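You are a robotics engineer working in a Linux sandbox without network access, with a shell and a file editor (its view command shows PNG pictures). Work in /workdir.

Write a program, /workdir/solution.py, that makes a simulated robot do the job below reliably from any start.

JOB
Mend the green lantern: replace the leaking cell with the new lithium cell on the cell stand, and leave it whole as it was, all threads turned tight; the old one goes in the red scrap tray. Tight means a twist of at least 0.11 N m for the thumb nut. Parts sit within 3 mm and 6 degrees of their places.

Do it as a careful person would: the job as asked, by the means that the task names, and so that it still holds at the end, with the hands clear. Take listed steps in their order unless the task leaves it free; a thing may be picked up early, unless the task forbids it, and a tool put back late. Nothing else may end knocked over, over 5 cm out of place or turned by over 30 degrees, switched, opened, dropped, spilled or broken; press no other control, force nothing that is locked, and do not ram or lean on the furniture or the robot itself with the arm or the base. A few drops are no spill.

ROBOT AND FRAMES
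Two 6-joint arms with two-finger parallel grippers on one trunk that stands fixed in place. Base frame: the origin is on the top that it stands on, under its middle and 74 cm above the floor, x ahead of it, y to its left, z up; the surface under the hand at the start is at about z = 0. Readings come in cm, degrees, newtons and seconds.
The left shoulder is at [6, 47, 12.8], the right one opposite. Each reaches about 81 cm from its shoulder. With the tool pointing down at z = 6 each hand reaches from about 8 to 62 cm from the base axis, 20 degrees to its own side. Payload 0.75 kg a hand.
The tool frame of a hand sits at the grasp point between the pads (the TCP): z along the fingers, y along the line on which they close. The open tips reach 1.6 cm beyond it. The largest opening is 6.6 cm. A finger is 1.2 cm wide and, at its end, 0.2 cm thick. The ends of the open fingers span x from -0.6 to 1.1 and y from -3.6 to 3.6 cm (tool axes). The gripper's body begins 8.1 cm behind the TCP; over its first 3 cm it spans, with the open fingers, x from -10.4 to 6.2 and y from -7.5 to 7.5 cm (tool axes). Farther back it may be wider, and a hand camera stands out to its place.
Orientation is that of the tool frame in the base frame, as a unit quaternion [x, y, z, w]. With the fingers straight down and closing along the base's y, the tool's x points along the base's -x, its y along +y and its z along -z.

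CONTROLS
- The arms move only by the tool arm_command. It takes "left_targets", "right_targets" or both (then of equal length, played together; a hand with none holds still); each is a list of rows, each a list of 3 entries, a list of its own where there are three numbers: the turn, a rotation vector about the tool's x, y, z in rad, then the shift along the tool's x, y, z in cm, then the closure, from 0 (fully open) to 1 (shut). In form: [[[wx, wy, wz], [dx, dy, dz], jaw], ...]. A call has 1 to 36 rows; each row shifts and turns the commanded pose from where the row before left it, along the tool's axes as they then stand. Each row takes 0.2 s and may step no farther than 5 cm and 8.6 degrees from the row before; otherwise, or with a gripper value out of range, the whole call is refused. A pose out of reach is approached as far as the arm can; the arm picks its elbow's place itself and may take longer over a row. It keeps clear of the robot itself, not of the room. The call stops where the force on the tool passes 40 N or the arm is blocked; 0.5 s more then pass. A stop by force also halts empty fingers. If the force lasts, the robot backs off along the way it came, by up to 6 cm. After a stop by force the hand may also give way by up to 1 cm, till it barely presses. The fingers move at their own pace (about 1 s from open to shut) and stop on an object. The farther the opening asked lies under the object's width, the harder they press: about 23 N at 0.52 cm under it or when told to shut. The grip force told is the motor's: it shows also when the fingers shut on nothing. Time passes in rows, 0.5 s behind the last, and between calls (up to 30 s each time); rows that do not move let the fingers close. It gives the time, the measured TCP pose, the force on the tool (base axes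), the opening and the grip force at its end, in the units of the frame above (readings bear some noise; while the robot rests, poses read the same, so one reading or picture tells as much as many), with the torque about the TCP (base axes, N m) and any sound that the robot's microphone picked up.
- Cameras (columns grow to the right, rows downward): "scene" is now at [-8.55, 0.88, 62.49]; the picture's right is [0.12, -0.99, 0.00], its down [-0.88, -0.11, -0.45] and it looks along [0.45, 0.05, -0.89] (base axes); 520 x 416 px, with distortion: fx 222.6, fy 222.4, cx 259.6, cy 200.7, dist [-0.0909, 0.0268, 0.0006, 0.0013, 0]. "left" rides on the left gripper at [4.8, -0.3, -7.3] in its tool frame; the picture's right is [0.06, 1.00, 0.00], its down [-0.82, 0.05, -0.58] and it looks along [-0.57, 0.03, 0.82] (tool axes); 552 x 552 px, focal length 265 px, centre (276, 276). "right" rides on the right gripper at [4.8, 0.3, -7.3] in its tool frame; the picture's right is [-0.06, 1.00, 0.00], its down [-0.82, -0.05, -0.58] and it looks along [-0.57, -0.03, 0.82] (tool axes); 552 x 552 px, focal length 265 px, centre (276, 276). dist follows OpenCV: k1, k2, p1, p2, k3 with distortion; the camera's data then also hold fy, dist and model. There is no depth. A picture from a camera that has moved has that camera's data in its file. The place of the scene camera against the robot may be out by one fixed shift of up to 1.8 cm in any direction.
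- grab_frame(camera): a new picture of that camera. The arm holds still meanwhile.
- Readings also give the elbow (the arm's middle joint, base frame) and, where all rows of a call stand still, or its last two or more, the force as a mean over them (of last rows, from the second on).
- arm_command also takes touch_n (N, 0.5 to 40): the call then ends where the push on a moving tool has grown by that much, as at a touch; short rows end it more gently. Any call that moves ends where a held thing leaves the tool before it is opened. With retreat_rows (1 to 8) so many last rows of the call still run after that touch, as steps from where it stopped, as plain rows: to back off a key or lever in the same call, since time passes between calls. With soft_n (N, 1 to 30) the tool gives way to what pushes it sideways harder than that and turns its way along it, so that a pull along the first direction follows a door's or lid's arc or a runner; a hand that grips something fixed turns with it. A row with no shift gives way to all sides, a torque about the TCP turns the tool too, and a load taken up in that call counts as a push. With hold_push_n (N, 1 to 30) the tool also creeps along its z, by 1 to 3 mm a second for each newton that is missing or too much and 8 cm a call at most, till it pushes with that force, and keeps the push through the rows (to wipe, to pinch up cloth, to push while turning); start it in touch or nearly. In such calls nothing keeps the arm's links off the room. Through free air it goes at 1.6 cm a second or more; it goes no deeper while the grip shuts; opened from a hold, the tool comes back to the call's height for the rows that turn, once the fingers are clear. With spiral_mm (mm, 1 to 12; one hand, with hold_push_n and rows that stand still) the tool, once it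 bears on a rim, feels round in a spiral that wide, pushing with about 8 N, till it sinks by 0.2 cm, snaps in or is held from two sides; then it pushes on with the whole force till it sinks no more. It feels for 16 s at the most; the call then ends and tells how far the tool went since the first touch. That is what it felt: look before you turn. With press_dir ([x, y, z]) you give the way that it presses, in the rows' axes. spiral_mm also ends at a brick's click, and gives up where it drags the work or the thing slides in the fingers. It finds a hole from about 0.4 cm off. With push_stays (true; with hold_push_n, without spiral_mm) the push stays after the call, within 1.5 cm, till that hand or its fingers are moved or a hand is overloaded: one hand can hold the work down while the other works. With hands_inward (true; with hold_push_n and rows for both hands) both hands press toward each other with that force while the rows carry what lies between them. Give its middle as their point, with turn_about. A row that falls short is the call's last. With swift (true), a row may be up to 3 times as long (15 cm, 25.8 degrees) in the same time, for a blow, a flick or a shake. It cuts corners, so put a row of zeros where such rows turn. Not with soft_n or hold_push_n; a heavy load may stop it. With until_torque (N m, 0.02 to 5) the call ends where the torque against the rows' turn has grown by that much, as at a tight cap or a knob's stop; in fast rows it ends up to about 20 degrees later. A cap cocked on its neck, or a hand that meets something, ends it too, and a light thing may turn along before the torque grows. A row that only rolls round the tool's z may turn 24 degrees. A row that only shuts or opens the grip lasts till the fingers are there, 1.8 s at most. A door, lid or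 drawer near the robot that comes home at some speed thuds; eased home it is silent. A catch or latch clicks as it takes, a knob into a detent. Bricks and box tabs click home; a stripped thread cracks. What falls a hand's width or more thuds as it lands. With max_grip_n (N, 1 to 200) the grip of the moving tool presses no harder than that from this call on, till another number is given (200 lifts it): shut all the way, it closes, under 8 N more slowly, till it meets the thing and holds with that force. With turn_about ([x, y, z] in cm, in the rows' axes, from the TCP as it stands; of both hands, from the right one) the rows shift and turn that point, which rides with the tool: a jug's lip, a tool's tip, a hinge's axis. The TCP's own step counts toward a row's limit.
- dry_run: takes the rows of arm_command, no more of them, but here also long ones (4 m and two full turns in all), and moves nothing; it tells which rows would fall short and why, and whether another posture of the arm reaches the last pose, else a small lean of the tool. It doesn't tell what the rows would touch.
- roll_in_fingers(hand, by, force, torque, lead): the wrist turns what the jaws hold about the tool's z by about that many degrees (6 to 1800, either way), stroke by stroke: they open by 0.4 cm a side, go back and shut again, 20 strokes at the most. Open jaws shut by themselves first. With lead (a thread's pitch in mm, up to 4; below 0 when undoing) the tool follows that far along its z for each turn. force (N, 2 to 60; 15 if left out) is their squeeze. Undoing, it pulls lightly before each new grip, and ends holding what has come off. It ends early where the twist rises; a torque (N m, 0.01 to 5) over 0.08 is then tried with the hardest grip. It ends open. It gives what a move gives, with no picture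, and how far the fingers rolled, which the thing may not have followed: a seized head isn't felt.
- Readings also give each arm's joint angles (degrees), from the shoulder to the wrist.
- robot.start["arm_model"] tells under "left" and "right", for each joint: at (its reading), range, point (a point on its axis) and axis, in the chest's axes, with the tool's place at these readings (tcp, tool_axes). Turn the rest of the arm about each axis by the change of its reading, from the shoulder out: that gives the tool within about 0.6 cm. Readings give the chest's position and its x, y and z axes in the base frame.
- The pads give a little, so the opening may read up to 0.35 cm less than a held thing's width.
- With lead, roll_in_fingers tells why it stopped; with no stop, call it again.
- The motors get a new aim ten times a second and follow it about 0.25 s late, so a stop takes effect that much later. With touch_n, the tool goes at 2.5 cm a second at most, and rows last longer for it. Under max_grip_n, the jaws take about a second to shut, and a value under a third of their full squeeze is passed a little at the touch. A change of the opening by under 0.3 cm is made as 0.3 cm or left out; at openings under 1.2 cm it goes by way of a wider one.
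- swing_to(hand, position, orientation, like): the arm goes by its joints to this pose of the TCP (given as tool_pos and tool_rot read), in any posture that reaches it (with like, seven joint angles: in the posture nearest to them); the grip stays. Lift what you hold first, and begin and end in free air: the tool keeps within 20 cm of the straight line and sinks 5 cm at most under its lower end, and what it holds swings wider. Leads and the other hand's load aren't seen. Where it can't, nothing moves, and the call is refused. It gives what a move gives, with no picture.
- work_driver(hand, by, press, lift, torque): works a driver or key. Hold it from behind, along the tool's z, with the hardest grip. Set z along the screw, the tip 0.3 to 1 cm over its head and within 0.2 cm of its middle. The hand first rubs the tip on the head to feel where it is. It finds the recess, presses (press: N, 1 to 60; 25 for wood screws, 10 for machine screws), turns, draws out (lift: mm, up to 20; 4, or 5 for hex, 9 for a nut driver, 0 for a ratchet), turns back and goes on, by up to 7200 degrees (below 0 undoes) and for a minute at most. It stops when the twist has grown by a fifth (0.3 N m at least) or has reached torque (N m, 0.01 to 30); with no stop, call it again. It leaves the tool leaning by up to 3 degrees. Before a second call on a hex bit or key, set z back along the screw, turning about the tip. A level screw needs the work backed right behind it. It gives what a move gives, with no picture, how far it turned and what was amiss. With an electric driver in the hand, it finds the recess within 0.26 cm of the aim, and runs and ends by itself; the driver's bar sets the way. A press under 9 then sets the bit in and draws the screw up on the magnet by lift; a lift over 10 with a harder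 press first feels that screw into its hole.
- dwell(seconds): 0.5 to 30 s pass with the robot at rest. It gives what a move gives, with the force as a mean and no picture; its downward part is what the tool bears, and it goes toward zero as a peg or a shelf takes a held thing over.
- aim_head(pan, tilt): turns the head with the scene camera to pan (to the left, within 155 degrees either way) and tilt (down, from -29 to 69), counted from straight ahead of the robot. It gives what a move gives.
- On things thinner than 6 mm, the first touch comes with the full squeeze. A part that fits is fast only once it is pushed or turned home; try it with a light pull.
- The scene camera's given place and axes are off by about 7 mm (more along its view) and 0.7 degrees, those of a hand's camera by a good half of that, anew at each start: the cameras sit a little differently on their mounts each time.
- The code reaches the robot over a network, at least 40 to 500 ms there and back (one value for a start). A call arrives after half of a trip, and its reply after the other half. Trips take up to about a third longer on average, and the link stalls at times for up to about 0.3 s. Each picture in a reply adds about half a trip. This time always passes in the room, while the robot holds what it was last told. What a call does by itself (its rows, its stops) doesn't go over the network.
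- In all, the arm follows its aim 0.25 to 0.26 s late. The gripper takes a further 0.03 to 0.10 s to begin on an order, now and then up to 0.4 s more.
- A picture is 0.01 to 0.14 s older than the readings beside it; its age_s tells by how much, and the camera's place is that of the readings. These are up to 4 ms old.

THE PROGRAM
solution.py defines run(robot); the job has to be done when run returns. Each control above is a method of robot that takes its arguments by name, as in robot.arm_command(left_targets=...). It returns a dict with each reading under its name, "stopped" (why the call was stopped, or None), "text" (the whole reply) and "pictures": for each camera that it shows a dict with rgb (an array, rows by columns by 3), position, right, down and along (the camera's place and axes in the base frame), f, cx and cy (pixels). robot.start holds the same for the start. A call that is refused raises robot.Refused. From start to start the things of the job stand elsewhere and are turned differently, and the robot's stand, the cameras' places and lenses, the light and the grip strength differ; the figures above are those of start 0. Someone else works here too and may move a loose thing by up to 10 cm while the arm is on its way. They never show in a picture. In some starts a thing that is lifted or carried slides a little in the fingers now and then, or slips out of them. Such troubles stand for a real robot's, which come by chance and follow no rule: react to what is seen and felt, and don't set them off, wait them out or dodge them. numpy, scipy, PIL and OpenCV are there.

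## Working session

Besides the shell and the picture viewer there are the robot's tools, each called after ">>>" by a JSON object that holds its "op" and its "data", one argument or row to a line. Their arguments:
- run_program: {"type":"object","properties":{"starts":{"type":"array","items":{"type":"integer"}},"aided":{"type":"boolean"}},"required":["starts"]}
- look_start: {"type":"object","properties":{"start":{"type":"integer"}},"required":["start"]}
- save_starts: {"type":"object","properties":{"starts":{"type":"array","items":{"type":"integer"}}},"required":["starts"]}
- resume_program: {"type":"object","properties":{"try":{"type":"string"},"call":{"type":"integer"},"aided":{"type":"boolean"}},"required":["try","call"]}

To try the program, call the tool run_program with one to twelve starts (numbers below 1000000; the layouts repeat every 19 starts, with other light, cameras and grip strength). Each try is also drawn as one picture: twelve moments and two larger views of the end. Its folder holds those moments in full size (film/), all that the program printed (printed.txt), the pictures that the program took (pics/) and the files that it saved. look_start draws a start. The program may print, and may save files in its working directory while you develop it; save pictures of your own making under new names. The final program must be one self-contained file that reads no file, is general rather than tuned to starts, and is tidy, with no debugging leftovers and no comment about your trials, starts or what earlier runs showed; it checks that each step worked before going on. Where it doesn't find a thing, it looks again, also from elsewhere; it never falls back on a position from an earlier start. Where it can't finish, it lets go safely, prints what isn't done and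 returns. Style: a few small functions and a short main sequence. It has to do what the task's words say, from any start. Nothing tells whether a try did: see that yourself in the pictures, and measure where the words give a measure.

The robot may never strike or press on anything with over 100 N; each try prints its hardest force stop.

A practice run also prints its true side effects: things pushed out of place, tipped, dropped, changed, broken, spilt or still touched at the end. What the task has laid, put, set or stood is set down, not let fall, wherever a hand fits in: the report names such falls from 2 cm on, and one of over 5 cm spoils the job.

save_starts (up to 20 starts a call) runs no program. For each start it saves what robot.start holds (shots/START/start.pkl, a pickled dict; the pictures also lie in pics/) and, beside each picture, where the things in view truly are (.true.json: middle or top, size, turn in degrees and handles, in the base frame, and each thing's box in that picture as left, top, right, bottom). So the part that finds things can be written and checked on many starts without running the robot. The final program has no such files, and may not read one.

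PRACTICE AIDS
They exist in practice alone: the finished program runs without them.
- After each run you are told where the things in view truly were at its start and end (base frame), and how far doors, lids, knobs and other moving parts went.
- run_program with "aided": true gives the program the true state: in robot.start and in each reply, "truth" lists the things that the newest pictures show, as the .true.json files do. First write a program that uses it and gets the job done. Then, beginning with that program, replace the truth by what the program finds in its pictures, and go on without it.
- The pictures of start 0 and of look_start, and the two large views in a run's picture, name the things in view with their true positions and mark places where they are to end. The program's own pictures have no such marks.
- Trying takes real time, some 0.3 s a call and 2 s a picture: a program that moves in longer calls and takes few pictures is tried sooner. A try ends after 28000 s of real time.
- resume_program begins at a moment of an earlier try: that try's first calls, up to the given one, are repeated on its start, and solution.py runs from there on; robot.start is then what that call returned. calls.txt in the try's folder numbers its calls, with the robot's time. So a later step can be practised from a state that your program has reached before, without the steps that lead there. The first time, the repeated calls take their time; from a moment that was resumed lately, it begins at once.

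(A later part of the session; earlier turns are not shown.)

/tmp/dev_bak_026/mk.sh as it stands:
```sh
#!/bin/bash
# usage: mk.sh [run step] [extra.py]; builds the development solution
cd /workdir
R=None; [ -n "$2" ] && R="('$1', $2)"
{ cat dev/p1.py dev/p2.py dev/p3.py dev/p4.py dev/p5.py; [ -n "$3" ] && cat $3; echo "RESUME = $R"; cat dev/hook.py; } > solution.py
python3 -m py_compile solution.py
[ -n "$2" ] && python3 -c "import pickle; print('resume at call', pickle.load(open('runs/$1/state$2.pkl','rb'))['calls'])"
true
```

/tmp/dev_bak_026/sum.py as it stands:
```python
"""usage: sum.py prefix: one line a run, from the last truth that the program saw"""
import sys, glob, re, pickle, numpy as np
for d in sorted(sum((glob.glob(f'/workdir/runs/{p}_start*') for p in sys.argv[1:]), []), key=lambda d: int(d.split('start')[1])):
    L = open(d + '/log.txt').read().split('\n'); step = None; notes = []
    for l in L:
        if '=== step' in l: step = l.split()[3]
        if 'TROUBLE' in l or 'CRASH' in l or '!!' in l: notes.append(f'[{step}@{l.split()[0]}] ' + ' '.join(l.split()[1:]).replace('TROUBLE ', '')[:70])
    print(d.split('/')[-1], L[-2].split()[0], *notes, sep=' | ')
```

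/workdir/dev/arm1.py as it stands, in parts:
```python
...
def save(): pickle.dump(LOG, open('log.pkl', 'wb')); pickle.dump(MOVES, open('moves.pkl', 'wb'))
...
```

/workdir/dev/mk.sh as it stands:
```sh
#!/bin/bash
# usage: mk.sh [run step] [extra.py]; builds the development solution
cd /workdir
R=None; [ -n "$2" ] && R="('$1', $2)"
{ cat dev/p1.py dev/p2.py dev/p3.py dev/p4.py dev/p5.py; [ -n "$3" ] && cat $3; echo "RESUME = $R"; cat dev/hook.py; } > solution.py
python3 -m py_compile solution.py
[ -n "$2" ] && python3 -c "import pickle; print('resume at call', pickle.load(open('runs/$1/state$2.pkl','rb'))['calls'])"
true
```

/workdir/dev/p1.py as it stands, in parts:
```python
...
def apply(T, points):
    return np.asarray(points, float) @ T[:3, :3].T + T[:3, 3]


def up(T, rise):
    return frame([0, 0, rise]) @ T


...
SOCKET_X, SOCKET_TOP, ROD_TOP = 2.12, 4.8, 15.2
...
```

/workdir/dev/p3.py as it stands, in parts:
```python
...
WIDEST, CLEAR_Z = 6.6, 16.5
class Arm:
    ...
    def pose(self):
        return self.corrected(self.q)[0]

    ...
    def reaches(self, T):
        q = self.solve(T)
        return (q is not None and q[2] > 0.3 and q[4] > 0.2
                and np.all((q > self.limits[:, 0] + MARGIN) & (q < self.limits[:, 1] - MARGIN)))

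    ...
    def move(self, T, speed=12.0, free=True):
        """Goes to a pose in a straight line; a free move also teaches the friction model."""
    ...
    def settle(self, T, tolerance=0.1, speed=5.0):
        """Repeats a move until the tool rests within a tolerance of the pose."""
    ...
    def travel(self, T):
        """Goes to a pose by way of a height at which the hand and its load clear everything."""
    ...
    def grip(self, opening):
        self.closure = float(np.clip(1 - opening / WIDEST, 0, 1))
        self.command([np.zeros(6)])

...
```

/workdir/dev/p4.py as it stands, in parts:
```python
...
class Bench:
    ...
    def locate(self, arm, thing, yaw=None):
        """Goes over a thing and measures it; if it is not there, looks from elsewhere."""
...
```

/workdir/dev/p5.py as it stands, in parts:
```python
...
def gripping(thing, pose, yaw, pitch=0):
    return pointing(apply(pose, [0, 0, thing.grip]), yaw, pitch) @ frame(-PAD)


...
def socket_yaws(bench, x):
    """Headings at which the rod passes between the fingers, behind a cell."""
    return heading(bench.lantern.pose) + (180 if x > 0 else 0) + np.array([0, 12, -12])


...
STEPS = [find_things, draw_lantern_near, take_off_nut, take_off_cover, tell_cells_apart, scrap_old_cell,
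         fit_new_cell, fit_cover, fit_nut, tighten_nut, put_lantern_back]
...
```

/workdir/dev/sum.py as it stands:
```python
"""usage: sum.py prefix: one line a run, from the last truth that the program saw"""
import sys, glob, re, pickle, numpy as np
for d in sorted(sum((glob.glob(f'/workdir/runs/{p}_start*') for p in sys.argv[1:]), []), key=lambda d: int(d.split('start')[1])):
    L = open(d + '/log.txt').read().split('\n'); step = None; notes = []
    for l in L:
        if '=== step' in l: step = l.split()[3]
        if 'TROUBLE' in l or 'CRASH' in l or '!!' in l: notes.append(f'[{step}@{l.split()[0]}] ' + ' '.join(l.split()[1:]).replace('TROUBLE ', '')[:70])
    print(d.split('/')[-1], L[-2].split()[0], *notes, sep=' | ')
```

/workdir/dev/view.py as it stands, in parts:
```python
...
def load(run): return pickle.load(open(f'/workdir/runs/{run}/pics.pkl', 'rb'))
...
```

```bash
cd /workdir && python3 dev/sum.py 027; cat dev/lg.sh; dev/lg.sh 027_start23 1 30 25
```

```text
027_start7 | 660
027_start14 | 727 | [2@202] !! arm_command stopped in row 11 (left hand): the held thing left the  | [2@202] the left arm was stopped: stopped in row 11 (left hand): the held thin
027_start19 | 689
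027_start21 | 749 | [10@690] something is in the way of the left hand
027_start23 | 350 | [5@280] the leaking cell is out of reach | [5@300] the leaking cell has moved | [5@343] the leaking cell cannot be made out
027_start27 | 614 | [5@218] something is in the way of the right hand
027_start28 | 690
027_start31 | 552
027_start32 | 705
027_start33 | 709
027_start34 | 701
027_start35 | 627 | [5@219] something is in the way of the left hand
#!/bin/bash
# usage: lg.sh run nth-trouble lines-before [lines-after]
f=/workdir/runs/$1/log.txt; n=$(grep -n "TROUBLE\|CRASH" $f | sed -n "${2}p" | cut -d: -f1)
sed -n "$((n-$3)),$((n+${4:-0}))p" $f | cut -c1-200 | sed 's/  */ /g'
 252 fit #39 n1 q 0.92 [ 34.66 -26.38 -0.33] d [-0.26 -0.13 -0.33] yaw 85.82 lean 2.08
 253 r move [ 29.06 -23.07 20. ] err [0.09 0.11 0.16] [-0.2 0. 0.1] F [0.4, 1.8, 1.4] w 6.59
 255 fit #40 n1 q 0.91 [ 34.31 -26.01 0.21] d [0.26 0.39 0.21] yaw 89.23 lean 0.53
 256 r move [ 33.27 -25.88 21. ] err [-0.04 0.05 -0.04] [ 0.2 0.2 -0.1] F [1.0, 0.4, 0.7] w 6.59
 258 fit #41 n1 q 0.92 [ 34.31 -25.31 -0.29] d [ 0.09 0.27 -0.29] yaw 89.6 lean 2.47
 259 r move [ 26.34 -31.34 20. ] err [-0.02 -0.01 0.06] [ 0.2 -0.5 -0.1] F [0.1, 1.1, 1.3] w 6.59
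 261 fit #42 n1 q 0.93 [ 34.05 -25.32 -0.67] d [-0.21 -0.08 -0.67] yaw 90.27 lean 1.98
 262 r move [ 33.18 -26.43 20. ] err [ 0.09 -0.18 -0.26] [0.1 0.2 0.2] F [0.5, 0.6, -0.1] w 6.59
 264 fit #43 n1 q 0.81 [ 34.22 -24.56 -0.07] d [-0.01 0.17 -0.07] yaw 91.3 lean 3.16
 265 r move [ 36.03 -30.56 20. ] err [0.05 0.1 0. ] [0. 0.1 0.1] F [1.6, 0.1, -0.9] w 6.59
 267 fit #44 n1 q 0.95 [ 34.2 -25.2 0.2] d [ 0.05 -0.34 0.2 ] yaw 89.46 lean 0.61
 268 r move [ 35.27 -28.79 23. ] err [ 0.05 -0.03 0.1 ] [-0. -0.2 0.1] F [0.0, 0.3, -0.9] w 6.59
 270 fit #45 n1 q 0.94 [ 33.95 -24.7 -0.18] d [-0.08 0.28 -0.18] yaw 90.26 lean 0.93
 270 calibrated right [-0. -1.08 -0.3 -2.39 -2.25 -4.3 -0.83 -2.05 -0.23 0.54 0.36 -0.17] [ 34.06 -24.91 0. ] 90.44 true [32.5, -25.0] z0.0 yaw -90.0 tilt 0
 271 r move [ 34.06 -24.91 19.5 ] err [-0.08 -0.08 0.01] [-0.1 0. -0.2] F [-0.7, 0.4, -1.0] w 6.59
 273 fit #46 n1 q 0.88 [ 33.94 -24.87 0.09] d [-0.12 0.04 0.09] yaw 90.16 lean 0.09
 273 measure tray True [ 33.94 -24.87 0. ] 90.16 None proud 0.09 true [32.5, -25.0] z0.0 yaw -90.0 tilt 0
 274 r grip 6.6 -> 6.59 0.1 [ 34. -24.98 19.54]
 275 r move [21.49 -2.61 19.5 ] err [ 0.11 -0.03 0.04] [ 0.5 0.1 -0.1] F [-0.5, -1.0, -0.7] w 6.59
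 277 fit #47 n2 q 0.3 [22.52 -2.72 0.02] d [ 1.03 -0.11 0.02] yaw -72.5 lean 0.09
 277 spot [33.75 18. 0. ] 1.0
 277 fit #47 n2 wide q 0.65 [23.15 -2.89 0.06] d [ 1.65 -0.29 0.06] yaw -72.5 lean 0.09
 277 fit #47 n2 wide q 0.68 [32.76 19.98 -0.07] d [-0.99 1.98 -0.07] yaw -72.5 lean 0.07
 277 measure leaking cell True [32.75 19.98 0. ] -72.5 None proud -0.07 true [21.3, -3.5] z0.0 yaw 106.0 tilt 0
 278 r move [28.67 9.77 19.5 ] err [ 0.11 0.07 -0.53] [-0.2 0.5 0.3] F [1.9, 4.8, 1.9] w 6.59
 280 fit #48 n2 q 0.56 [31.93 19.69 -0.08] d [-0.82 -0.29 -0.08] yaw -72.5 lean 0.06
 280 spot [34.33 18.67 0. ] 0.75
 280 fit #48 n2 wide q 0.56 [31.92 19.7 -0.09] d [-0.83 -0.28 -0.09] yaw -72.5 lean 0.06
 280 fit #48 n2 wide q 0.33 [31.8 20.12 0.1 ] d [-2.54 1.45 0.1 ] yaw -72.5 lean 0.04
 280 measure leaking cell True [31.93 19.69 0. ] -72.5 None proud -0.09 true [21.3, -3.5] z0.0 yaw 106.0 tilt 0
 280 TROUBLE the leaking cell is out of reach
 281 l grip 4.83 -> 4.85 0.1 [31.88 47.05 25.07]
 282 l move [31.88 47.05 25.07] err [ 0. -0. -0.02] [-0. -0.1 -0. ] F [0.4, -0.4, 1.3] w 4.85
 283 r grip 8.09 -> 6.59 0.1 [28.78 9.82 19. ]
 284 r move [28.41 8.89 19.5 ] err [ 0.06 0.09 -0.31] [-0.2 0.5 -0. ] F [-1.1, -2.5, -1.8] w 6.59
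 284 === step 5 scrap_old_cell clock 583.0
 285 l move [32. 47. 25.] err [ 0.02 -0.02 -0.05] [ 0.2 0.2 -0.2] F [-0.4, -0.7, 0.1] w 4.85
 286 r move [ 33.94 -24.87 19.5 ] err [-0.14 -0.09 0.03] [-0.5 -0.3 0.4] F [-1.0, 0.4, 1.0] w 6.59
 288 fit #49 n1 q 0.9 [ 33.93 -25.06 0.25] d [-0.01 -0.2 0.25] yaw 90.35 lean 0.24
 288 measure tray True [ 33.93 -25.06 0. ] 90.35 None proud 0.25 true [32.5, -25.0] z0.0 yaw -90.0 tilt 0
 289 r grip 6.6 -> 6.59 0.1 [ 33.8 -24.96 19.54]
 290 r move [29.03 12.24 19.5 ] err [-0.11 -0.12 0.96] [ 0.1 -0.6 -0.2] F [-3.2, -4.7, -0.9] w 6.59
 292 fit #50 n2 q 0.45 [32.57 19.12 0.04] d [ 0.64 -0.57 0.04] yaw -72.5 lean 0.1
 292 spot [44.8 12.2 0. ] 0.88
 292 fit #50 n2 wide q 0.5 [32.53 18.96 0.22] d [ 0.6 -0.73 0.22] yaw -72.5 lean 0.13
 292 fit #50 n2 wide q 0.43 [49.08 11.09 0.12] d [ 4.28 -1.11 0.12] yaw -72.5 lean 0.09
 292 measure leaking cell False [31.93 19.69 0. ] -72.5 None proud -0.09 true [21.3, -3.5] z0.0 yaw 106.0 tilt 0
 293 r move [27.94 9.44 19.5 ] err [ 0.08 0.06 -0.29] [-0. 0.3 -0. ] F [-0.3, 1.1, 0.2] w 6.59
 295 fit #51 n2 q 0.32 [31.93 20.06 0.06] d [0. 0.36 0.06] yaw -72.5 lean 0.01
 295 spot [34.25 18.5 0. ] 1.0
 295 fit #51 n2 wide q 0.51 [31.99 19.56 0.03] d [ 0.06 -0.13 0.03] yaw -72.5 lean 0.05
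 295 fit #51 n2 wide q 0.42 [31.73 19.87 0.04] d [-2.52 1.37 0.04] yaw -72.5 lean 0.03
 295 measure leaking cell True [31.99 19.56 0. ] -72.5 None proud 0.03 true [21.3, -3.5] z0.0 yaw 106.0 tilt 0
 296 r move [30.93 17.38 19.5 ] err [ 0.13 -0.07 0.12] [ 0.2 -0.2 0.3] F [-1.8, -6.8, -1.6] w 6.59
 297 r move [31.65 19.24 9.41] err [ 0.08 0.06 -0.26] [0.2 0. 0.1] F [0.8, 4.3, 0.8] w 6.59
 298 r grip 3.3 -> 3.29 0.0 [31.67 19.33 9.1 ]
```

```bash
cd /workdir && cat dev/view.py; python3 dev/view.py 027_start23 /tmp/a.png 47 48 --which 1 --size 552; dev/lg.sh 027_start27 1 22 12; echo; dev/lg.sh 027_start35 1 14 8; echo; dev/lg.sh 027_start21 1 22 25
```

```text
"""usage: view.py run out.png n [n ...] [--crop half] [--nofit] [--size S] [--cols C]"""
import sys, pickle, numpy as np, cv2
exec(open('/workdir/dev/p1.py').read()); exec(open('/workdir/dev/p2.py').read())
sys.path.insert(0, '/workdir/dev')
from mont import mont
def load(run): return pickle.load(open(f'/workdir/runs/{run}/pics.pkl', 'rb'))
def mkview(p):
    rgb = cv2.imdecode(p['rgb'], 1)
    v = View(dict(rgb=rgb, f=p['f'], cx=p.get('cx', 276), cy=p.get('cy', 276)), p['pose'])
    v.clear = np.unpackbits(p['clear'])[:v.clear.size].reshape(v.clear.shape)
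    return v
def draw(p, crop=None, fits=True, S=3, which=None, gain=1.3):
    v = mkview(p); im = cv2.resize(np.clip(v.rgb * gain, 0, 255).astype(np.uint8), None, fx=S, fy=S, interpolation=cv2.INTER_CUBIC); c = np.array([276, 276])
    cols = [(255, 255, 0), (255, 0, 255), (0, 255, 255), (255, 128, 0)]
    for k, f in enumerate(p['fits'] if which is None else [p['fits'][which]]):
        sh = [Solid(*s) for s in f['shape']]; ot = [([Solid(*s) for s in a], b) for a, b in f['others']]
        pts, _ = v.edges(sh, f['pose'], ot); px = v.pixels(apply(f['pose'], pts))
        if len(px): c = np.clip(px, 0, 552).mean(0)
        if fits:
            for q in px: cv2.circle(im, tuple(np.round((q + 0.5) * S - 0.5).astype(int)), 1, cols[k % 4], -1)
    if crop:
        x, y = np.clip(c, crop, 552 - crop).astype(int); im = im[(y - crop) * S:(y + crop) * S, (x - crop) * S:(x + crop) * S]
    return np.ascontiguousarray(im[::-1, ::-1])
if __name__ == '__main__':
    import argparse
    ap = argparse.ArgumentParser(); ap.add_argument('run'); ap.add_argument('out'); ap.add_argument('n', type=int, nargs='+')
    ap.add_argument('--crop', type=int); ap.add_argument('--nofit', action='store_true'); ap.add_argument('--size', type=int, default=500); ap.add_argument('--cols', type=int, default=3); ap.add_argument('--which', type=int); ap.add_argument('--gain', type=float, default=1.3)
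    a = ap.parse_args(); P = load(a.run)
    mont([draw(P[n], a.crop, not a.nofit, which=a.which, gain=a.gain) for n in a.n], a.out, a.cols, a.size, labels=[f"#{n} " + ' '.join('%.2f' % f['quality'] for f in P[n]['fits']) for n in a.n])
 201 r grip 6.6 -> 6.61 0.0 [ 31.9 -23.79 19.42]
 202 r move [25.31 -6.37 19.5 ] err [0.03 0.03 0.1 ] [-0. -0.1 0.1] F [-0.8, -2.1, -1.3] w 6.61
 204 fit #32 n7 q 0.77 [26.83 -4.87 -0.11] d [-0.04 0.07 -0.11] yaw 42.56 lean 0.05
 204 measure lantern True [26.83 -4.88 0. ] 42.56 None proud -0.11 true [27.2, -5.8] z0.0 yaw -139.0 tilt 0
 204 fit #32 n2 q 0.98 [25.26 -6.35 0.48] d [-0.01 -0.03 -0.02] yaw 42.56 lean 0.0
 204 measure leaking cell True [25.26 -6.35 0.5 ] 42.56 [-2.12 0.5 ] proud -0.02 true [25.6, -7.2] z0.5 yaw -139.0 tilt 0
 205 r move [25.44 -6.18 19.5 ] err [ 0.06 0.03 -0.16] [ 0.2 0.1 -0.1] F [0.7, 2.7, 1.2] w 6.61
 206 r move [25.44 -6.18 10. ] err [0.09 0.03 0.11] [0.2 0.1 0.1] F [-0.1, 2.3, 1.2] w 6.61
 207 r grip 3.3 -> 3.3 0.0 [25.52 -6.15 10.12]
 209 fit #33 n7 q 0.75 [26.89 -4.93 -0.05] d [ 0.05 -0.05 -0.05] yaw 42.63 lean 0.13
 209 measure lantern True [26.86 -4.92 0. ] 42.63 None proud -0.05 true [27.2, -5.8] z0.0 yaw -139.0 tilt 0
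 209 fit #33 n2 q 0.9 [25.31 -6.37 0.47] d [ 0.01 -0.02 -0.03] yaw 42.63 lean 0.01
 209 measure leaking cell True [25.31 -6.37 0.5 ] 42.63 [-2.12 0.5 ] proud -0.03 true [25.6, -7.2] z0.5 yaw -139.0 tilt 0
 210 r move [25.49 -6.2 10. ] err [-0.12 -0.07 -0.25] [ 0.1 0.2 -0.1] F [-1.6, -1.1, -1.1] w 3.3
 211 r move [25.49 -6.2 10. ] err [-0.01 -0.06 -0.14] [ 0.1 0.1 -0.1] F [-0.6, -0.8, -1.4] w 3.3
 212 r move [25.49 -6.2 7.4 ] err [0.07 0.15 0.41] [-0.1 -0.5 -0. ] F [0.5, 0.1, 6.8] w 3.3
 213 r move [25.49 -6.2 7.4 ] err [0.06 0.15 0.4 ] [-0.2 -0.6 -0.2] F [-0.4, 1.3, 7.4] w 3.3
 214 r move [25.49 -6.2 7.4 ] err [0.02 0.15 0.4 ] [-0.3 -0.5 -0. ] F [-0.9, -0.2, 4.1] w 3.3
 215 r move [25.49 -6.2 7.4 ] err [0.03 0.16 0.4 ] [-0.3 -0.6 -0.1] F [1.2, 1.8, 8.6] w 3.3
 216 r move [25.49 -6.2 7.4 ] err [0.05 0.16 0.39] [-0.3 -0.8 -0.1] F [-0.2, 1.0, 6.8] w 3.3
 217 r move [25.49 -6.2 7.4 ] err [0.01 0.05 0.36] [-0.1 -0.4 -0.1] F [-0.8, -0.6, 4.7] w 3.3
 218 r move [25.49 -6.2 7.4 ] err [-0.18 -0.34 -0.84] [0.4 1.4 0.1] F [-0.6, -1.2, -1.0] w 3.3
 218 TROUBLE something is in the way of the right hand
 219 l grip 8.11 -> 6.61 0.0 [31.98 46.99 25.07]
 220 l move [31.98 46.99 25.07] err [ 0. -0. 0.01] [-0. -0. 0.] F [0.2, 0.3, -0.7] w 6.61
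 221 r grip 4.8 -> 4.79 0.2 [25.35 -6.54 6.59]
 222 r move [25.35 -6.54 19.5 ] err [-0.05 0.05 -0.69] [0.2 0.8 0.1] F [-1.2, -0.6, -2.1] w 4.79
 222 === step 5 scrap_old_cell clock 432.4
 223 r move [25.3 -6.49 19.5 ] err [-0.03 0. 0. ] [-0.1 0. -0. ] F [0.3, 0.3, -0.3] w 4.79
 224 r move [ 32.53 -24.15 19.5 ] err [-0. -0.01 0.11] [-0.1 -0.5 -0.3] F [1.6, 2.5, 0.5] w 4.79
 226 fit #34 n1 q 0.91 [ 32.53 -24.16 -0.07] d [-0.01 -0.01 -0.07] yaw 91.35 lean 0.17
 226 measure tray True [ 32.53 -24.16 0. ] 91.35 None proud -0.07 true [32.5, -25.0] z0.0 yaw -90.0 tilt 0
 227 r grip 6.6 -> 6.61 0.0 [ 32.51 -24.18 19.6 ]
 228 r move [25.31 -6.37 19.5 ] err [ 0.09 -0.09 -0.03] [ 0.1 0.3 -0. ] F [-1.0, -1.4, -1.4] w 6.61
 230 fit #35 n7 q 0.78 [26.87 -4.94 -0.14] d [ 0.01 -0.02 -0.14] yaw 42.28 lean 0.08

 210 fit #32 n7 wide q 0.75 [44.06 18.34 -0.02] d [ 0.09 -0.04 -0.02] yaw -38.61 lean 0.08
 210 fit #32 n7 wide q 0.74 [44.06 18.34 -0.03] d [-0.14 0.74 -0.03] yaw -38.62 lean 0.1
 210 measure lantern True [44.07 18.33 0. ] -38.61 None proud -0.02 true [44.4, 19.6] z0.0 yaw -38.0 tilt 0
 210 fit #32 n2 q 0.83 [45.73 17.01 0.49] d [-0. 0.01 -0.01] yaw -38.61 lean 0.01
 210 measure leaking cell True [45.73 17.01 0.5 ] -38.61 [2.12 0.5 ] proud -0.01 true [46.0, 18.3] z0.5 yaw -38.0 tilt 0
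 211 l move [45.57 17.2 10. ] err [ 0.06 -0. 0.14] [0.2 0.3 0. ] F [0.8, -0.8, 0.6] w 3.3
 212 l move [45.57 17.2 10. ] err [-0.03 -0.02 0.03] [-0.1 0. -0. ] F [2.1, -1.0, -0.4] w 3.3
 213 l move [45.57 17.2 7.4 ] err [ 0.14 -0.03 0.47] [ 0.4 0.6 -0.1] F [-1.0, 0.7, 0.0] w 3.3
 214 l move [45.57 17.2 7.4 ] err [ 0.14 -0.08 0.43] [ 0.2 0.7 -0.1] F [-0.3, 1.3, 2.3] w 3.3
 215 l move [45.57 17.2 7.4 ] err [ 0.12 -0.11 0.44] [0.2 0.7 0.1] F [1.8, -2.5, 2.7] w 3.3
 216 l move [45.57 17.2 7.4 ] err [ 0.08 -0.08 0.43] [ 0.1 0.6 -0.1] F [1.7, -1.2, 6.9] w 3.3
 217 l move [45.57 17.2 7.4 ] err [ 0.1 -0.09 0.41] [ 0.2 0.6 -0.1] F [1.0, -0.1, 7.2] w 3.3
 218 l move [45.57 17.2 7.4 ] err [ 0.07 -0.05 0.41] [ 0.2 0.5 -0.1] F [3.5, -2.9, 9.5] w 3.3
 219 l move [45.57 17.2 7.4 ] err [-0.19 0.14 -0.84] [-0.1 -1.1 0.1] F [-1.4, 1.2, -0.3] w 3.3
 219 TROUBLE something is in the way of the left hand
 220 l grip 4.8 -> 4.8 0.0 [45.37 17.33 6.57]
 221 l move [45.37 17.33 19.5 ] err [-0.02 -0.12 -0.81] [-0.4 -1.1 0.2] F [3.0, -1.6, 0.5] w 4.8
 222 r grip 8.1 -> 6.6 0.0 [ 32.03 -46.95 25.09]
 223 r move [ 32.03 -46.95 25.09] err [0. 0. 0.01] [ 0. -0. -0.] F [-0.2, 0.1, -0.6] w 6.6
 223 === step 5 scrap_old_cell clock 426.8
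 224 l move [45.34 17.21 19.5 ] err [-0.03 0.06 -0.05] [ 0. -0.1 -0. ] F [-1.8, 1.6, -0.4] w 4.8
 226 l move [32. 47.01 25. ] err [-0.06 0.03 -0.11] [ 0.4 -0.4 0.1] F [0.9, 1.4, 0.9] w 4.8
 227 r move [ 32. -46.99 25. ] err [0.08 0. 0.03] [-0.1 -0. -0. ] F [0.7, -0.5, 1.1] w 6.6

 667 measure thumb nut True [24.9 1.8 14.01] -74.0 [ 0. 14.01] proud 0.05 true [24.8, 1.8] z14.0 yaw -58.0 tilt 0
 667 === step 10 put_lantern_back clock 1423.6
 668 l grip 6.6 -> 6.6 0.1 [24.73 1.85 16.18]
 669 l move [24.73 1.85 19.5 ] err [ 0.02 -0.09 -0.54] [-0. -0.5 1.2] F [0.2, 2.3, -1.0] w 6.6
 671 l move [24.87 1.8 19.5 ] err [ 0.04 0.01 -0.31] [-0.1 0.4 0.7] F [0.7, 0.2, -0.3] w 6.6
 673 fit #108 n14 q 0.83 [24.85 1.68 0.04] d [-0.03 -0.12 0.04] yaw -73.79 lean 0.79
 673 measure lantern True [24.88 1.86 0. ] -73.79 None proud 0.04 true [24.8, 1.8] z0.0 yaw -74.0 tilt 0
 674 l move [25.02 1.65 19.5 ] err [-0.11 -0.02 -0.01] [ 0.1 -0.1 0.3] F [-1.2, 1.1, -1.8] w 6.6
 675 l move [25.02 1.65 18.49] err [ 0.01 -0.09 0.21] [ 0. -0.3 0.1] F [2.3, -3.8, 1.3] w 6.6
 676 l grip 7.3 -> 6.6 0.1 [25.03 1.57 18.68]
 678 fit #109 n14 q 0.86 [24.81 1.81 0.05] d [-0.07 -0.05 0.05] yaw -73.65 lean 0.41
 678 measure lantern True [24.88 1.87 0. ] -73.65 None proud 0.05 true [24.8, 1.8] z0.0 yaw -74.0 tilt 0
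 679 l move [25.02 1.66 18.49] err [-0.11 -0. -0.15] [0.1 0.2 0.1] F [0.2, -1.3, 0.7] w 6.6
 680 l move [25.02 1.66 18.49] err [ 0.03 -0.1 0.06] [ 0.1 -0.3 -0. ] F [-0.1, -0.7, -0.8] w 6.6
 681 l move [25.02 1.66 14.2 ] err [-0.05 0.06 -0.09] [-0.1 0.4 0.4] F [-1.3, 1.5, -1.9] w 6.6
 682 l grip 0 -> 5.55 33.3 [24.96 1.67 14.13]
 683 l move [25.02 1.66 16.2 ] err [ 0.02 -0.05 -0.36] [-0.2 0.2 0.2] F [0.4, -1.9, -4.4] w 5.55
 685 hold lantern [ 0.21 -0.01 0.73] axis [0.23 0.2 ] true [24.9, 1.8] z1.7 yaw -74.0 tilt 0 est [24.91 1.81 3.89] z 1.79 w 5.55
 686 l move [32.85 1.71 15.53] err [-0.16 -0.12 -0.66] [0.2 0.9 0.2] F [-0.1, -0.3, -5.6] w 5.55
 688 hold lantern [ 0.21 -0.01 0.73] axis [0.23 0.2 ] true [32.4, 1.8] z0.7 yaw -78.0 tilt 1 est [32.45 1.91 2.94] z 0.84 w 5.55
 689 l move [32.85 1.71 15.03] err [ 0.07 0.05 -0.82] [0. 1. 0.] F [-1.1, 2.2, -7.0] w 5.55
 690 l move [32.85 1.71 15.03] err [-0.14 -0.09 -0.57] [0.1 0.6 0.1] F [1.9, -2.3, -5.2] w 5.55
 690 TROUBLE something is in the way of the left hand
 691 l move [29.67 6.79 30.53] err [-0.21 0.33 1.02] [ 0.1 -1. 0.3] F [-2.0, 3.1, -6.7] w 5.55
 692 l move [31.99 47. 30.53] err [ 0.04 0.08 -0.62] [1. 0.3 0.2] F [0.9, -0.8, -4.4] w 5.55
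 693 l move [31.99 47. 25. ] err [-0.1 -0.08 -0.31] [ 0.7 0.1 -0.2] F [1.4, 0.2, -4.5] w 5.55
 694 r move [ 31.97 -47. 25. ] err [-0. 0.05 0.09] [-0.2 -0.2 0.1] F [-0.5, -1.0, -0.4] w 3.35
 696 free place lantern [29.5 7. 0. ]
 697 l move [31.89 46.92 30.53] err [-0.03 -0.09 -0.23] [ 0.4 0. -0.2] F [-1.3, 0.4, -7.8] w 5.55
 698 l move [29.61 6.82 30.53] err [ 0.2 -0.25 -0.38] [-0.8 0.7 -0. ] F [2.4, -3.0, -2.6] w 5.55
 699 l move [29.61 6.82 16.03] err [ 0.2 -0.08 -0.56] [-0.4 0.5 -0.1] F [0.7, -1.2, -6.6] w 5.55
 701 hold lantern [ 0.21 -0.01 0.73] axis [0.23 0.2 ] true [29.7, 6.9] z1.3 yaw -77.0 tilt 1 est [29.73 7.04 3.57] z 1.47 w 5.55
 702 l move [29.61 6.82 15.03] err [ 0.15 -0.13 -0.16] [-0.2 0.2 -0.1] F [2.7, -4.1, -4.5] w 5.55
 703 l move [29.61 6.82 15.03] err [ 0.05 -0.04 -0.35] [-0.1 0.4 -0.1] F [0.0, 0.3, -7.2] w 5.55
 704 l PUSH [29.61 6.82 14.27] err [-0.01 -0.02 -0.12] [-0. 0.1 0.3] F [0.5, -0.3, -5.6] w 5.55
 705 l PUSH [29.61 6.82 13.86] err [ 0.02 -0.03 0.28] [-0. -0.3 0.2] F [1.4, -1.9, 2.8] w 5.55
 706 l PUSH [29.61 6.82 13.45] err [ 0.03 -0.09 0.72] [-0. -0.5 0.3] F [-0.5, -0.8, 5.2] w 5.55
 707 l PUSH [29.64 6.74 14.16] err [ 0. -0.01 0. ] [-0.1 -0.1 0. ] F [0.7, -2.2, -6.2] w 5.55
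 708 l grip 7.3 -> 6.55 0.1 [29.65 6.73 14.18]
 709 l move [29.64 6.74 18.95] err [-0.01 0.06 0.59] [-0.1 -0.9 -0. ] F [0.3, 1.1, -2.2] w 6.55
 711 fit #113 n14 q 0.89 [29.5 6.88 0.02] d [-0.1 0.07 -0.1 ] yaw -77.25 lean 0.5
 711 measure lantern True [29.56 6.98 0. ] -77.25 None proud 0.02 true [29.5, 6.9] z0.0 yaw -78.0 tilt 0
 712 l grip 8.05 -> 6.55 0.0 [29.63 6.76 19.63]
 713 l move [29.63 6.76 19.63] err [0.06 0.02 0.05] [-0.2 -0. 0. ] F [1.1, -1.6, -0.4] w 6.55
 714 r grip 4.85 -> 4.85 0.0 [ 31.96 -46.96 25.06]
 715 r move [ 31.96 -46.96 25.06] err [0. 0. 0.] [-0. 0. 0.] F [0.6, 0.0, 1.2] w 4.85
 715 === step 10 put_lantern_back clock 1533.8
 716 l grip 6.6 -> 6.55 0.0 [29.67 6.79 19.74]
```

View /tmp/a.png

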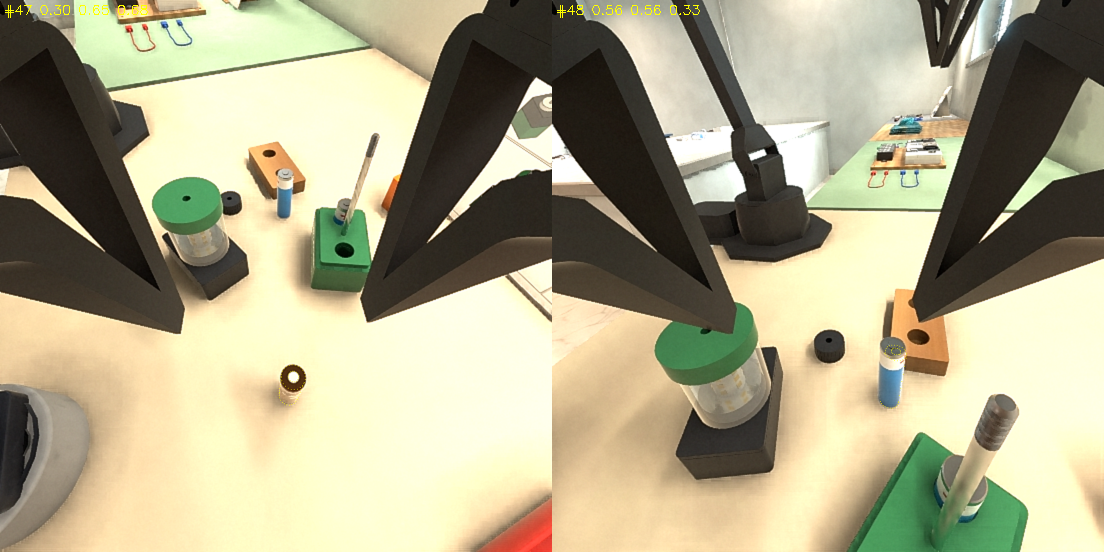

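```bash
cd /workdir && for r in runs/026_* runs/027_*; do echo -n "$(basename $r): "; grep -E "move \[ *[-0-9.]+ +[-0-9.]+ +7\.4 *\]" $r/log.txt | sed -E 's/.*err \[ *([-0-9.]+) +([-0-9.]+) +([-0-9.]+) *\].*F \[[-0-9.]+, [-0-9.]+, ([-0-9.]+)\].*/\3(\4)/' | tr '\n' ' '; echo; done
```

```text
026_start19: 0.67(6.1) 0.63(3.0) 0.64(4.0) 0.62(9.7) 0.62(6.8) 0.6(11.8) 0.59(12.1) 0.58(16.9) 0.44(-1.0) 0.41(6.4) 0.41(3.9) 0.41(6.6) 0.4(11.9) 0.41(7.8) 0.4(7.6) 0.4(13.5) 
026_start20: 0.22(-0.5) 0.14(-0.8) 
026_start21: 0.45(0.0) 0.39(3.1) -0.25(-0.1) 0.02(1.0) 
026_start22: 0.09(1.0) 
026_start23: 0.3(3.5) 0.08(0.1) -0.05(0.1) 
026_start24: 0.4(5.6) 0.36(-0.2) 0.08(1.6) 
026_start25: 0.4(9.0) 0.42(10.3) 0.42(12.3) 0.41(13.6) 0.4(17.3) 0.4(14.8) 0.39(23.6) 0.39(21.0) 
026_start26: 0.02(-0.8) 
026_start27: 0.43(5.6) 0.4(2.2) 0.39(6.0) 0.41(3.0) -0.71(-0.8) -0.49(-1.3) -0.28(1.0) -0.09(2.4) 
026_start28: 0.38(1.0) -0.3(-1.6) -0.21(0.4) -0.13(-1.6) 0.(-0.7) 
026_start29: 0.02(-1.8) -0.01(0.5) -0.01(0.2) 0.(-1.5) 0.01(0.7) 
026_start30: 0.05(0.5) 
027_start14: 0.09(-1.5) 
027_start19: 0.4(0.5) -0.07(-1.5) 
027_start21: 0.21(-1.2) 
027_start23: 0.25(1.0) 0.1(-0.3) 0.07(0.7) 
027_start27: 0.41(6.8) 0.4(7.4) 0.4(4.1) 0.4(8.6) 0.39(6.8) 0.36(4.7) -0.84(-1.0) 0.33(4.9) 0.33(4.1) 0.33(2.9) 0.33(2.3) 0.33(4.8) 0.32(4.1) 0.34(7.0) 0.34(7.3) 
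027_start28: 0.33(2.6) 0.05(-0.5) -0.02(0.9) -0.12(-0.5) 
027_start31: 0.42(6.6) 0.43(6.0) 0.43(12.6) 0.44(11.3) 0.44(10.1) 0.43(11.7) 0.43(16.7) 0.44(14.9) 
027_start32: 0.37(6.9) 0.38(0.4) -0.26(1.4) -0.36(-1.4) 0.(0.2) 
027_start33: 0.21(-0.4) -0.06(-0.5) 
027_start34: -0.02(-0.9) 
027_start35: 0.47(0.0) 0.43(2.3) 0.44(2.7) 0.43(6.9) 0.41(7.2) 0.41(9.5) -0.84(-0.3) -0.06(-2.6) 
027_start7: 0.05(-0.9) 
```

```bash
cd /workdir && python3 dev/view.py 027_start27 /tmp/a.png 33 --nofit --size 552 --cols 1;  python3 dev/view.py 027_start35 /tmp/b.png 32 --nofit --size 552 --cols 1; python3 -c "
from PIL import Image
a,b=Image.open('/tmp/a.png'),Image.open('/tmp/b.png'); c=Image.new('RGB',(1104,552)); c.paste(a,(0,0)); c.paste(b,(552,0)); c.save('/tmp/a.png')"; dev/lg.sh 027_start14 1 22 30
```

```text
 187 measure lantern True [28.54 5.94 0. ] -42.4 None proud 0.06 true [29.1, 6.1] z0.0 yaw -42.0 tilt 0
 187 fit #32 n2 q 0.8 [28.43 5.93 14.67] d [-0.11 -0.02 0.06] yaw -42.4 lean 0.03
 187 measure thumb nut True [28.43 5.93 14.62] -42.4 [ 0. 14.62] proud 0.06 true [29.0, 6.1] z14.6 yaw 28.0 tilt 0
 188 l move [28.55 5.71 19.12] err [0.16 0.02 0.01] [-0.2 -0.2 -0.2] F [2.1, -3.3, 1.2] w 6.57
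 189 l grip 4.5 -> 4.47 0.1 [28.75 5.74 19. ]
 191 fit #33 n14 q 0.62 [28.61 5.99 0.01] d [0.07 0.04 0.01] yaw -42.29 lean 0.35
 191 spot [28.5 5.75 0. ] 0.75
 191 fit #33 n14 wide q 0.62 [28.61 5.99 0.01] d [0.07 0.04 0.01] yaw -42.3 lean 0.35
 191 fit #33 n14 wide q 0.62 [28.6 5.99 0.01] d [0.1 0.24 0.01] yaw -42.29 lean 0.35
 191 measure lantern True [28.54 5.94 0. ] -42.29 None proud 0.01 true [29.1, 6.1] z0.0 yaw -42.0 tilt 0
 191 fit #33 n2 q 0.84 [28.43 5.92 14.64] d [-0.12 -0.02 0.03] yaw -42.29 lean 0.05
 191 measure thumb nut True [28.43 5.92 14.62] -42.29 [ 0. 14.62] proud 0.03 true [29.0, 6.1] z14.6 yaw 28.0 tilt 0
 192 l move [28.55 5.7 19.12] err [ 0.02 -0.03 0.02] [-0.2 -0.2 -0.1] F [1.4, -3.5, 1.6] w 4.47
 193 l move [28.55 5.7 19.12] err [ 0.13 0.14 -0.04] [-0.2 0.2 -0.2] F [-0.6, -1.2, 0.3] w 4.47
 194 l move [28.55 5.7 19.12] err [ 0.04 -0.09 0.1 ] [ 0.1 -0.3 -0. ] F [1.2, -2.0, 1.0] w 4.47
 195 l move [28.55 5.7 16.87] err [-0. -0.04 -0.05] [-0.1 0.2 -0. ] F [0.2, -0.7, 0.4] w 4.47
 196 l grip 0 -> 2.89 33.1 [28.57 5.66 16.82]
 197 l move [28.55 5.7 18.87] err [ 0.07 0.06 -0.05] [-0.1 0.1 0. ] F [-1.7, 2.4, -2.4] w 2.89
 199 hold thumb nut [0.28 0.01 0.86] axis [0.14 0.16] true [29.1, 6.1] z16.6 yaw 28.0 tilt 0 est [28.53 5.99 17.46] z 16.66 w 2.89
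 200 l move [28.65 5.73 19.5 ] err [ 0.04 -0.05 0.08] [-0. -0.2 -0. ] F [1.8, -2.3, 1.1] w 2.89
 201 l move [21.63 19.75 19.5 ] err [-0.02 0.02 0.15] [ 0. -0.4 -0.1] F [0.7, -1.6, 0.8] w 2.89
 202 !! arm_command stopped in row 11 (left hand): the held thing left the tool; the commanded pose is now the measured one
 202 TROUBLE the left arm was stopped: stopped in row 11 (left hand): the held thing left the tool; the commanded pose is now the measured one
 203 l grip 1.5 -> 1.5 0.0 [21.71 19.67 5.52]
 204 l move [21.71 19.67 19.5 ] err [-0.08 0.29 0.02] [ 0.2 -0.2 -0.1] F [-0.9, 0.6, -2.8] w 1.5
 205 r grip 8.1 -> 6.6 0.0 [ 31.96 -47.06 25.09]
 206 r move [ 31.96 -47.06 25.09] err [ 0.01 -0.03 -0.01] [-0. 0. -0.] F [-0.7, 1.0, -0.5] w 6.6
 206 === step 2 take_off_nut clock 448.6
 207 l move [28.53 5.98 19.5 ] err [ 0.06 -0.15 0.19] [-0.1 0. 0.3] F [0.3, 1.2, -0.9] w 1.5
 209 fit #35 n2 q 0.12 [28.57 6.74 16.61] d [ 0.04 0.76 -0.06] yaw -61.43 lean 0.19
 209 spot [24.75 5.75 0. ] 0.86
 209 fit #35 n2 wide q 0.32 [28.06 7.65 16.48] d [-0.47 1.67 -0.18] yaw -61.43 lean 0.2
 209 fit #35 n2 wide q 0.0 [24.91 5.86 0.04] d [0.16 0.11 0.04] yaw -61.27 lean 0.61
 209 measure thumb nut False [28.53 5.98 16.66] -61.43 None proud 0.03 true [23.2, 19.8] z0.0 yaw 12.0 tilt 0
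 210 l move [28.53 5.98 19.5 ] err [ 0.08 -0.12 -0.02] [ 0.1 0.1 -0.4] F [0.7, -1.1, -0.9] w 1.5
 212 fit #36 n2 q 0.17 [28.25 5.49 16.7 ] d [-0.28 -0.5 0.04] yaw -61.43 lean 0.17
 212 spot [25.88 6.5 0. ] 0.86
 212 fit #36 n2 wide q 0.29 [26.95 6.86 16.73] d [-1.58 0.87 0.06] yaw -61.43 lean 0.18
 212 fit #36 n2 wide q 0.0 [25.88 6.5 0. ] d [0. 0. 0.] yaw -61.43 lean 0.0
 212 measure thumb nut False [28.53 5.98 16.66] -61.43 None proud 0.03 true [23.2, 19.8] z0.0 yaw 12.0 tilt 0
 213 l move [32.01 46.99 25. ] err [-0.06 -0.05 -0.18] [ 0.5 -0.1 -0. ] F [-0.1, -1.4, 0.2] w 1.5
 214 r move [ 31.99 -47.01 25. ] err [ 0.05 -0.08 -0.07] [-0.2 0. 0.2] F [-0.3, -0.2, -0.7] w 6.6
 216 spot [22. 20. 0.] 1.0
 217 l move [22. 20. 19.5] err [ 0.1 0.1 -0.09] [-0.2 0.3 0.3] F [-0.9, 1.8, -0.6] w 1.5
 219 fit #37 n2 q 0.97 [22.76 19.71 -0.03] d [ 0.76 -0.29 -0.03] yaw -61.43 lean 0.02
 219 measure thumb nut True [22.76 19.71 0. ] -61.43 None proud -0.03 true [23.2, 19.8] z0.0 yaw 12.0 tilt 0
 219 === step 3 take_off_cover clock 476.5
 220 l move [32.01 46.99 25. ] err [-0.11 -0.1 -0.24] [ 0.6 0.2 -0.2] F [-1.2, -0.6, -1.8] w 1.5
 221 r move [ 31.99 -47.01 25. ] err [-0.02 0.01 0.06] [-0.2 0.2 0.1] F [-0.7, -0.7, 0.0] w 6.6
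 223 free place cover [15.5 14. 0. ]
 224 l grip 6.6 -> 6.6 0.1 [31.93 46.91 24.88]
 225 l move [28.54 5.94 19.5 ] err [0.04 0.01 0.01] [-0.4 0.1 0. ] F [0.7, -1.6, 0.0] w 6.6
 227 fit #38 n12 q 0.74 [28.63 5.93 0.03] d [ 0.09 -0.01 0.03] yaw -42.68 lean 0.34
```

View /tmp/a.png

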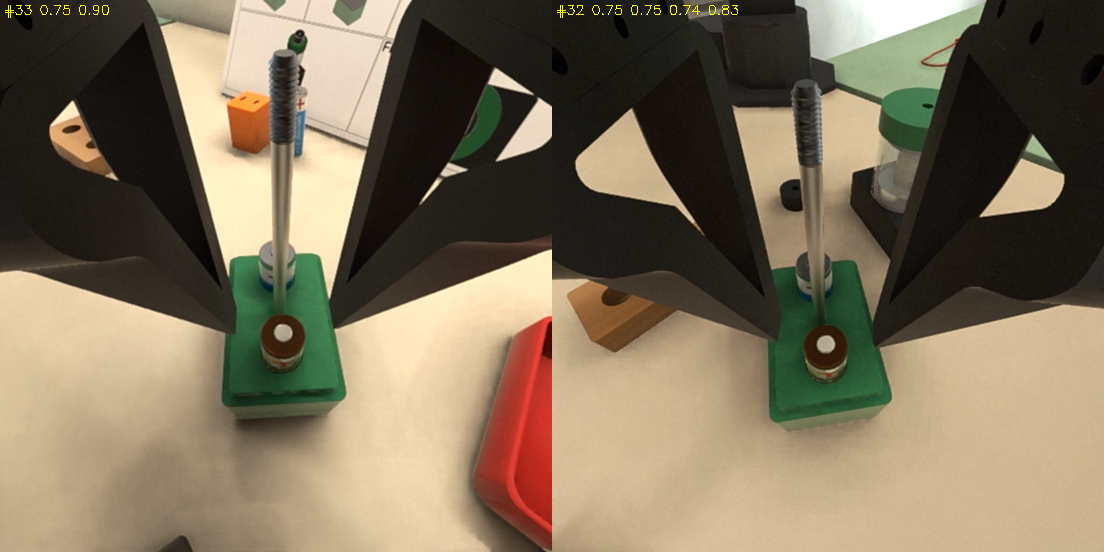

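```bash
cd /workdir && cat > dev/x_probe.py <<'EOF'
def probe(bench):
    """probe"""
    arm, old = bench.arm, bench.old
    arm.grip(WIDEST); bench.locate(arm, old)
    yaw = socket_yaws(bench, old.seat[0])[0]
    for opening in (3.3, 2.4):
        arm.grip(opening)
        for pitch in (-8, -4, 0, 4, 8, 14):
            tool = gripping(old, old.pose, yaw, pitch)
            if not arm.reaches(tool): print('no', pitch); continue
            arm.travel(up(tool, 2.6)); arm.settle(up(tool, 1.4), 0.08)
            zs = []
            for dz in (0.9, 0.4, -0.1, -0.6, -1.0):
                arm.move(up(tool, dz), 2.0, free=False); zs.append(arm.pose[2, 3] - tool[2, 3] - dz)
                if zs[-1] > 0.7: break
            rod = apply(inv(arm.pose) @ bench.lantern.pose, [0, 0, ROD_TOP])
            print(opening, pitch, np.round(zs, 2), 'rod in tool', rod.round(2), 'z', arm.pose[2, 3].round(2))
            arm.move(up(tool, 2.6), 3.0, free=False)
    raise SystemExit
STEPS[5] = probe
EOF
dev/mk.sh 027_start31 5 dev/x_probe.py
```

```text
resume at call 194
```

>>> {"op": "resume_program", "data": {
  "try": "027_start31",
  "call": 194,
  "aided": true
}}

```text
start 31: the program ran to its end; ended at 447 s after 6 calls; force stops 0; side effects: none; picture: runs/028_start31/film.png
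truly, at the start (base frame, cm): lantern base middle [17.3, 12.8, 7.6], turned -78.0 degrees; lithium cell middle [39.8, 10.1, 3.3], turned -3.0 degrees; cell cover middle [17.3, 12.8, 5.9], turned -78.0 degrees; reflector disc middle [17.3, 12.8, 8.1], turned -78.0 degrees; lantern globe middle [17.3, 12.8, 10.1], turned -78.0 degrees; lantern hood middle [17.3, 12.8, 13.0], turned -78.0 degrees; thumb nut middle [17.3, 12.8, 14.8], turned -78.0 degrees; red scrap tray top [32.7, -1.5, 0.4], turned -173.0 degrees; cell stand middle [32.0, 30.0, 1.0], turned -90.0 degrees; light bulb middle [25.0, -43.0, 2.9], turned -8.0 degrees; travel adapter middle [45.0, 17.0, 2.3], turned -82.0 degrees
truly, at the end (base frame, cm): lantern base middle [17.0, 11.9, 7.6], turned -66.0 degrees; lithium cell middle [16.2, 13.8, 3.8], turned -66.0 degrees; lithium cell middle [39.8, 10.1, 3.3], turned -3.0 degrees; cell cover middle [35.0, 18.3, 1.7], turned -45.0 degrees; reflector disc middle [35.0, 18.3, 3.9], turned -45.0 degrees; diode tower middle [35.0, 18.3, 6.1], turned -45.0 degrees; lantern globe middle [35.0, 18.3, 5.9], turned -45.0 degrees; lantern hood middle [34.9, 18.3, 8.8], turned -45.0 degrees; thumb nut middle [22.6, 26.1, 0.8], turned 22.0 degrees; leaking cell middle [17.9, 10.0, 3.8], turned -66.0 degrees; red scrap tray top [32.7, -1.5, 0.4], turned -173.0 degrees; light bulb middle [25.0, -43.0, 2.9], turned -8.0 degrees; scrap tray middle [32.7, -1.5, 1.4], turned -173.0 degrees; cell stand middle [32.0, 30.0, 1.0], turned -90.0 degrees; travel adapter middle [45.0, 17.0, 2.3], turned -82.0 degrees
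no -8
no -4
no 0
no 4
no 8
no 14
no -8
no -4
no 0
no 4
no 8
no 14
```

```bash
cd /workdir && sed -i 's/yaw = socket_yaws(bench, old.seat\[0\])\[0\]/yaw = heading(choose_grasp(bench, arm, old, 0, None))/' dev/x_probe.py && dev/mk.sh 027_start31 5 dev/x_probe.py; python3 -c "import pickle; print(pickle.load(open('runs/027_start27/state5.pkl','rb'))['calls'])"
```

```text
resume at call 194
196
```

>>> {"op": "resume_program", "data": {
  "try": "027_start31",
  "call": 194,
  "aided": true
}}

```text
start 31: the program ran to its end; ended at 688 s after 108 calls; force stops 0; side effects: none; picture: runs/029_start31/film.png
truly, at the start (base frame, cm): lantern base middle [17.3, 12.8, 7.6], turned -78.0 degrees; lithium cell middle [39.8, 10.1, 3.3], turned -3.0 degrees; cell cover middle [17.3, 12.8, 5.9], turned -78.0 degrees; reflector disc middle [17.3, 12.8, 8.1], turned -78.0 degrees; lantern globe middle [17.3, 12.8, 10.1], turned -78.0 degrees; lantern hood middle [17.3, 12.8, 13.0], turned -78.0 degrees; thumb nut middle [17.3, 12.8, 14.8], turned -78.0 degrees; red scrap tray top [32.7, -1.5, 0.4], turned -173.0 degrees; cell stand middle [32.0, 30.0, 1.0], turned -90.0 degrees; light bulb middle [25.0, -43.0, 2.9], turned -8.0 degrees; travel adapter middle [45.0, 17.0, 2.3], turned -82.0 degrees
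truly, at the end (base frame, cm): lantern base middle [17.0, 11.7, 7.6], turned -65.0 degrees; lithium cell middle [16.2, 13.6, 3.8], turned -65.0 degrees; lithium cell middle [39.8, 10.1, 3.3], turned -3.0 degrees; cell cover middle [35.0, 18.3, 1.7], turned -45.0 degrees; reflector disc middle [35.0, 18.3, 3.9], turned -45.0 degrees; diode tower middle [35.0, 18.3, 6.1], turned -45.0 degrees; lantern globe middle [35.0, 18.3, 5.9], turned -45.0 degrees; lantern hood middle [34.9, 18.3, 8.8], turned -45.0 degrees; thumb nut middle [22.6, 26.1, 0.8], turned 22.0 degrees; leaking cell middle [17.9, 9.8, 3.8], turned -65.0 degrees; red scrap tray top [32.7, -1.5, 0.4], turned -173.0 degrees; scrap tray middle [32.7, -1.5, 1.4], turned -173.0 degrees; light bulb middle [25.0, -43.0, 2.9], turned -8.0 degrees; cell stand middle [32.0, 30.0, 1.0], turned -90.0 degrees; travel adapter middle [45.0, 17.0, 2.3], turned -82.0 degrees; leaflet middle [62.6, 5.3, 13.3], turned -89.0 degrees
3.3 -8 [-0.05  0.24  0.77] rod in tool [-0.76 -0.52 -7.39] z 8.02
3.3 -4 [0.08 0.17 0.71] rod in tool [-1.42 -0.49 -7.36] z 7.99
3.3 0 [-0.02  0.05  0.57  1.08] rod in tool [-1.94 -0.62 -7.37] z 7.88
3.3 4 [0.05 0.1  0.1  0.07 0.08] rod in tool [-2.5  -0.44 -8.55] z 6.5
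3.3 8 [0.12 0.03 0.03 0.1  0.04] rod in tool [-3.15 -0.51 -8.38] z 6.46
3.3 14 [ 0.11  0.   -0.01 -0.07  0.06] rod in tool [-4.18 -0.57 -7.93] z 6.5
2.4 -8 [0.1  0.2  0.74] rod in tool [-0.85 -0.51 -7.43] z 7.99
2.4 -4 [0.06 0.16 0.72] rod in tool [-1.53 -0.53 -7.35] z 8.0
2.4 0 [-0.06  0.03  0.55  1.09] rod in tool [-2.03 -0.56 -7.37] z 7.89
2.4 4 [ 0.12  0.06 -0.01  0.11  0.05] rod in tool [-2.35 -0.49 -8.59] z 6.47
2.4 8 [0.07 0.02 0.02 0.03 0.07] rod in tool [-3.21 -0.51 -8.35] z 6.49
2.4 14 [0.03 0.08 0.16 0.17 0.25] rod in tool [-3.94 -0.47 -7.8 ] z 6.69
```

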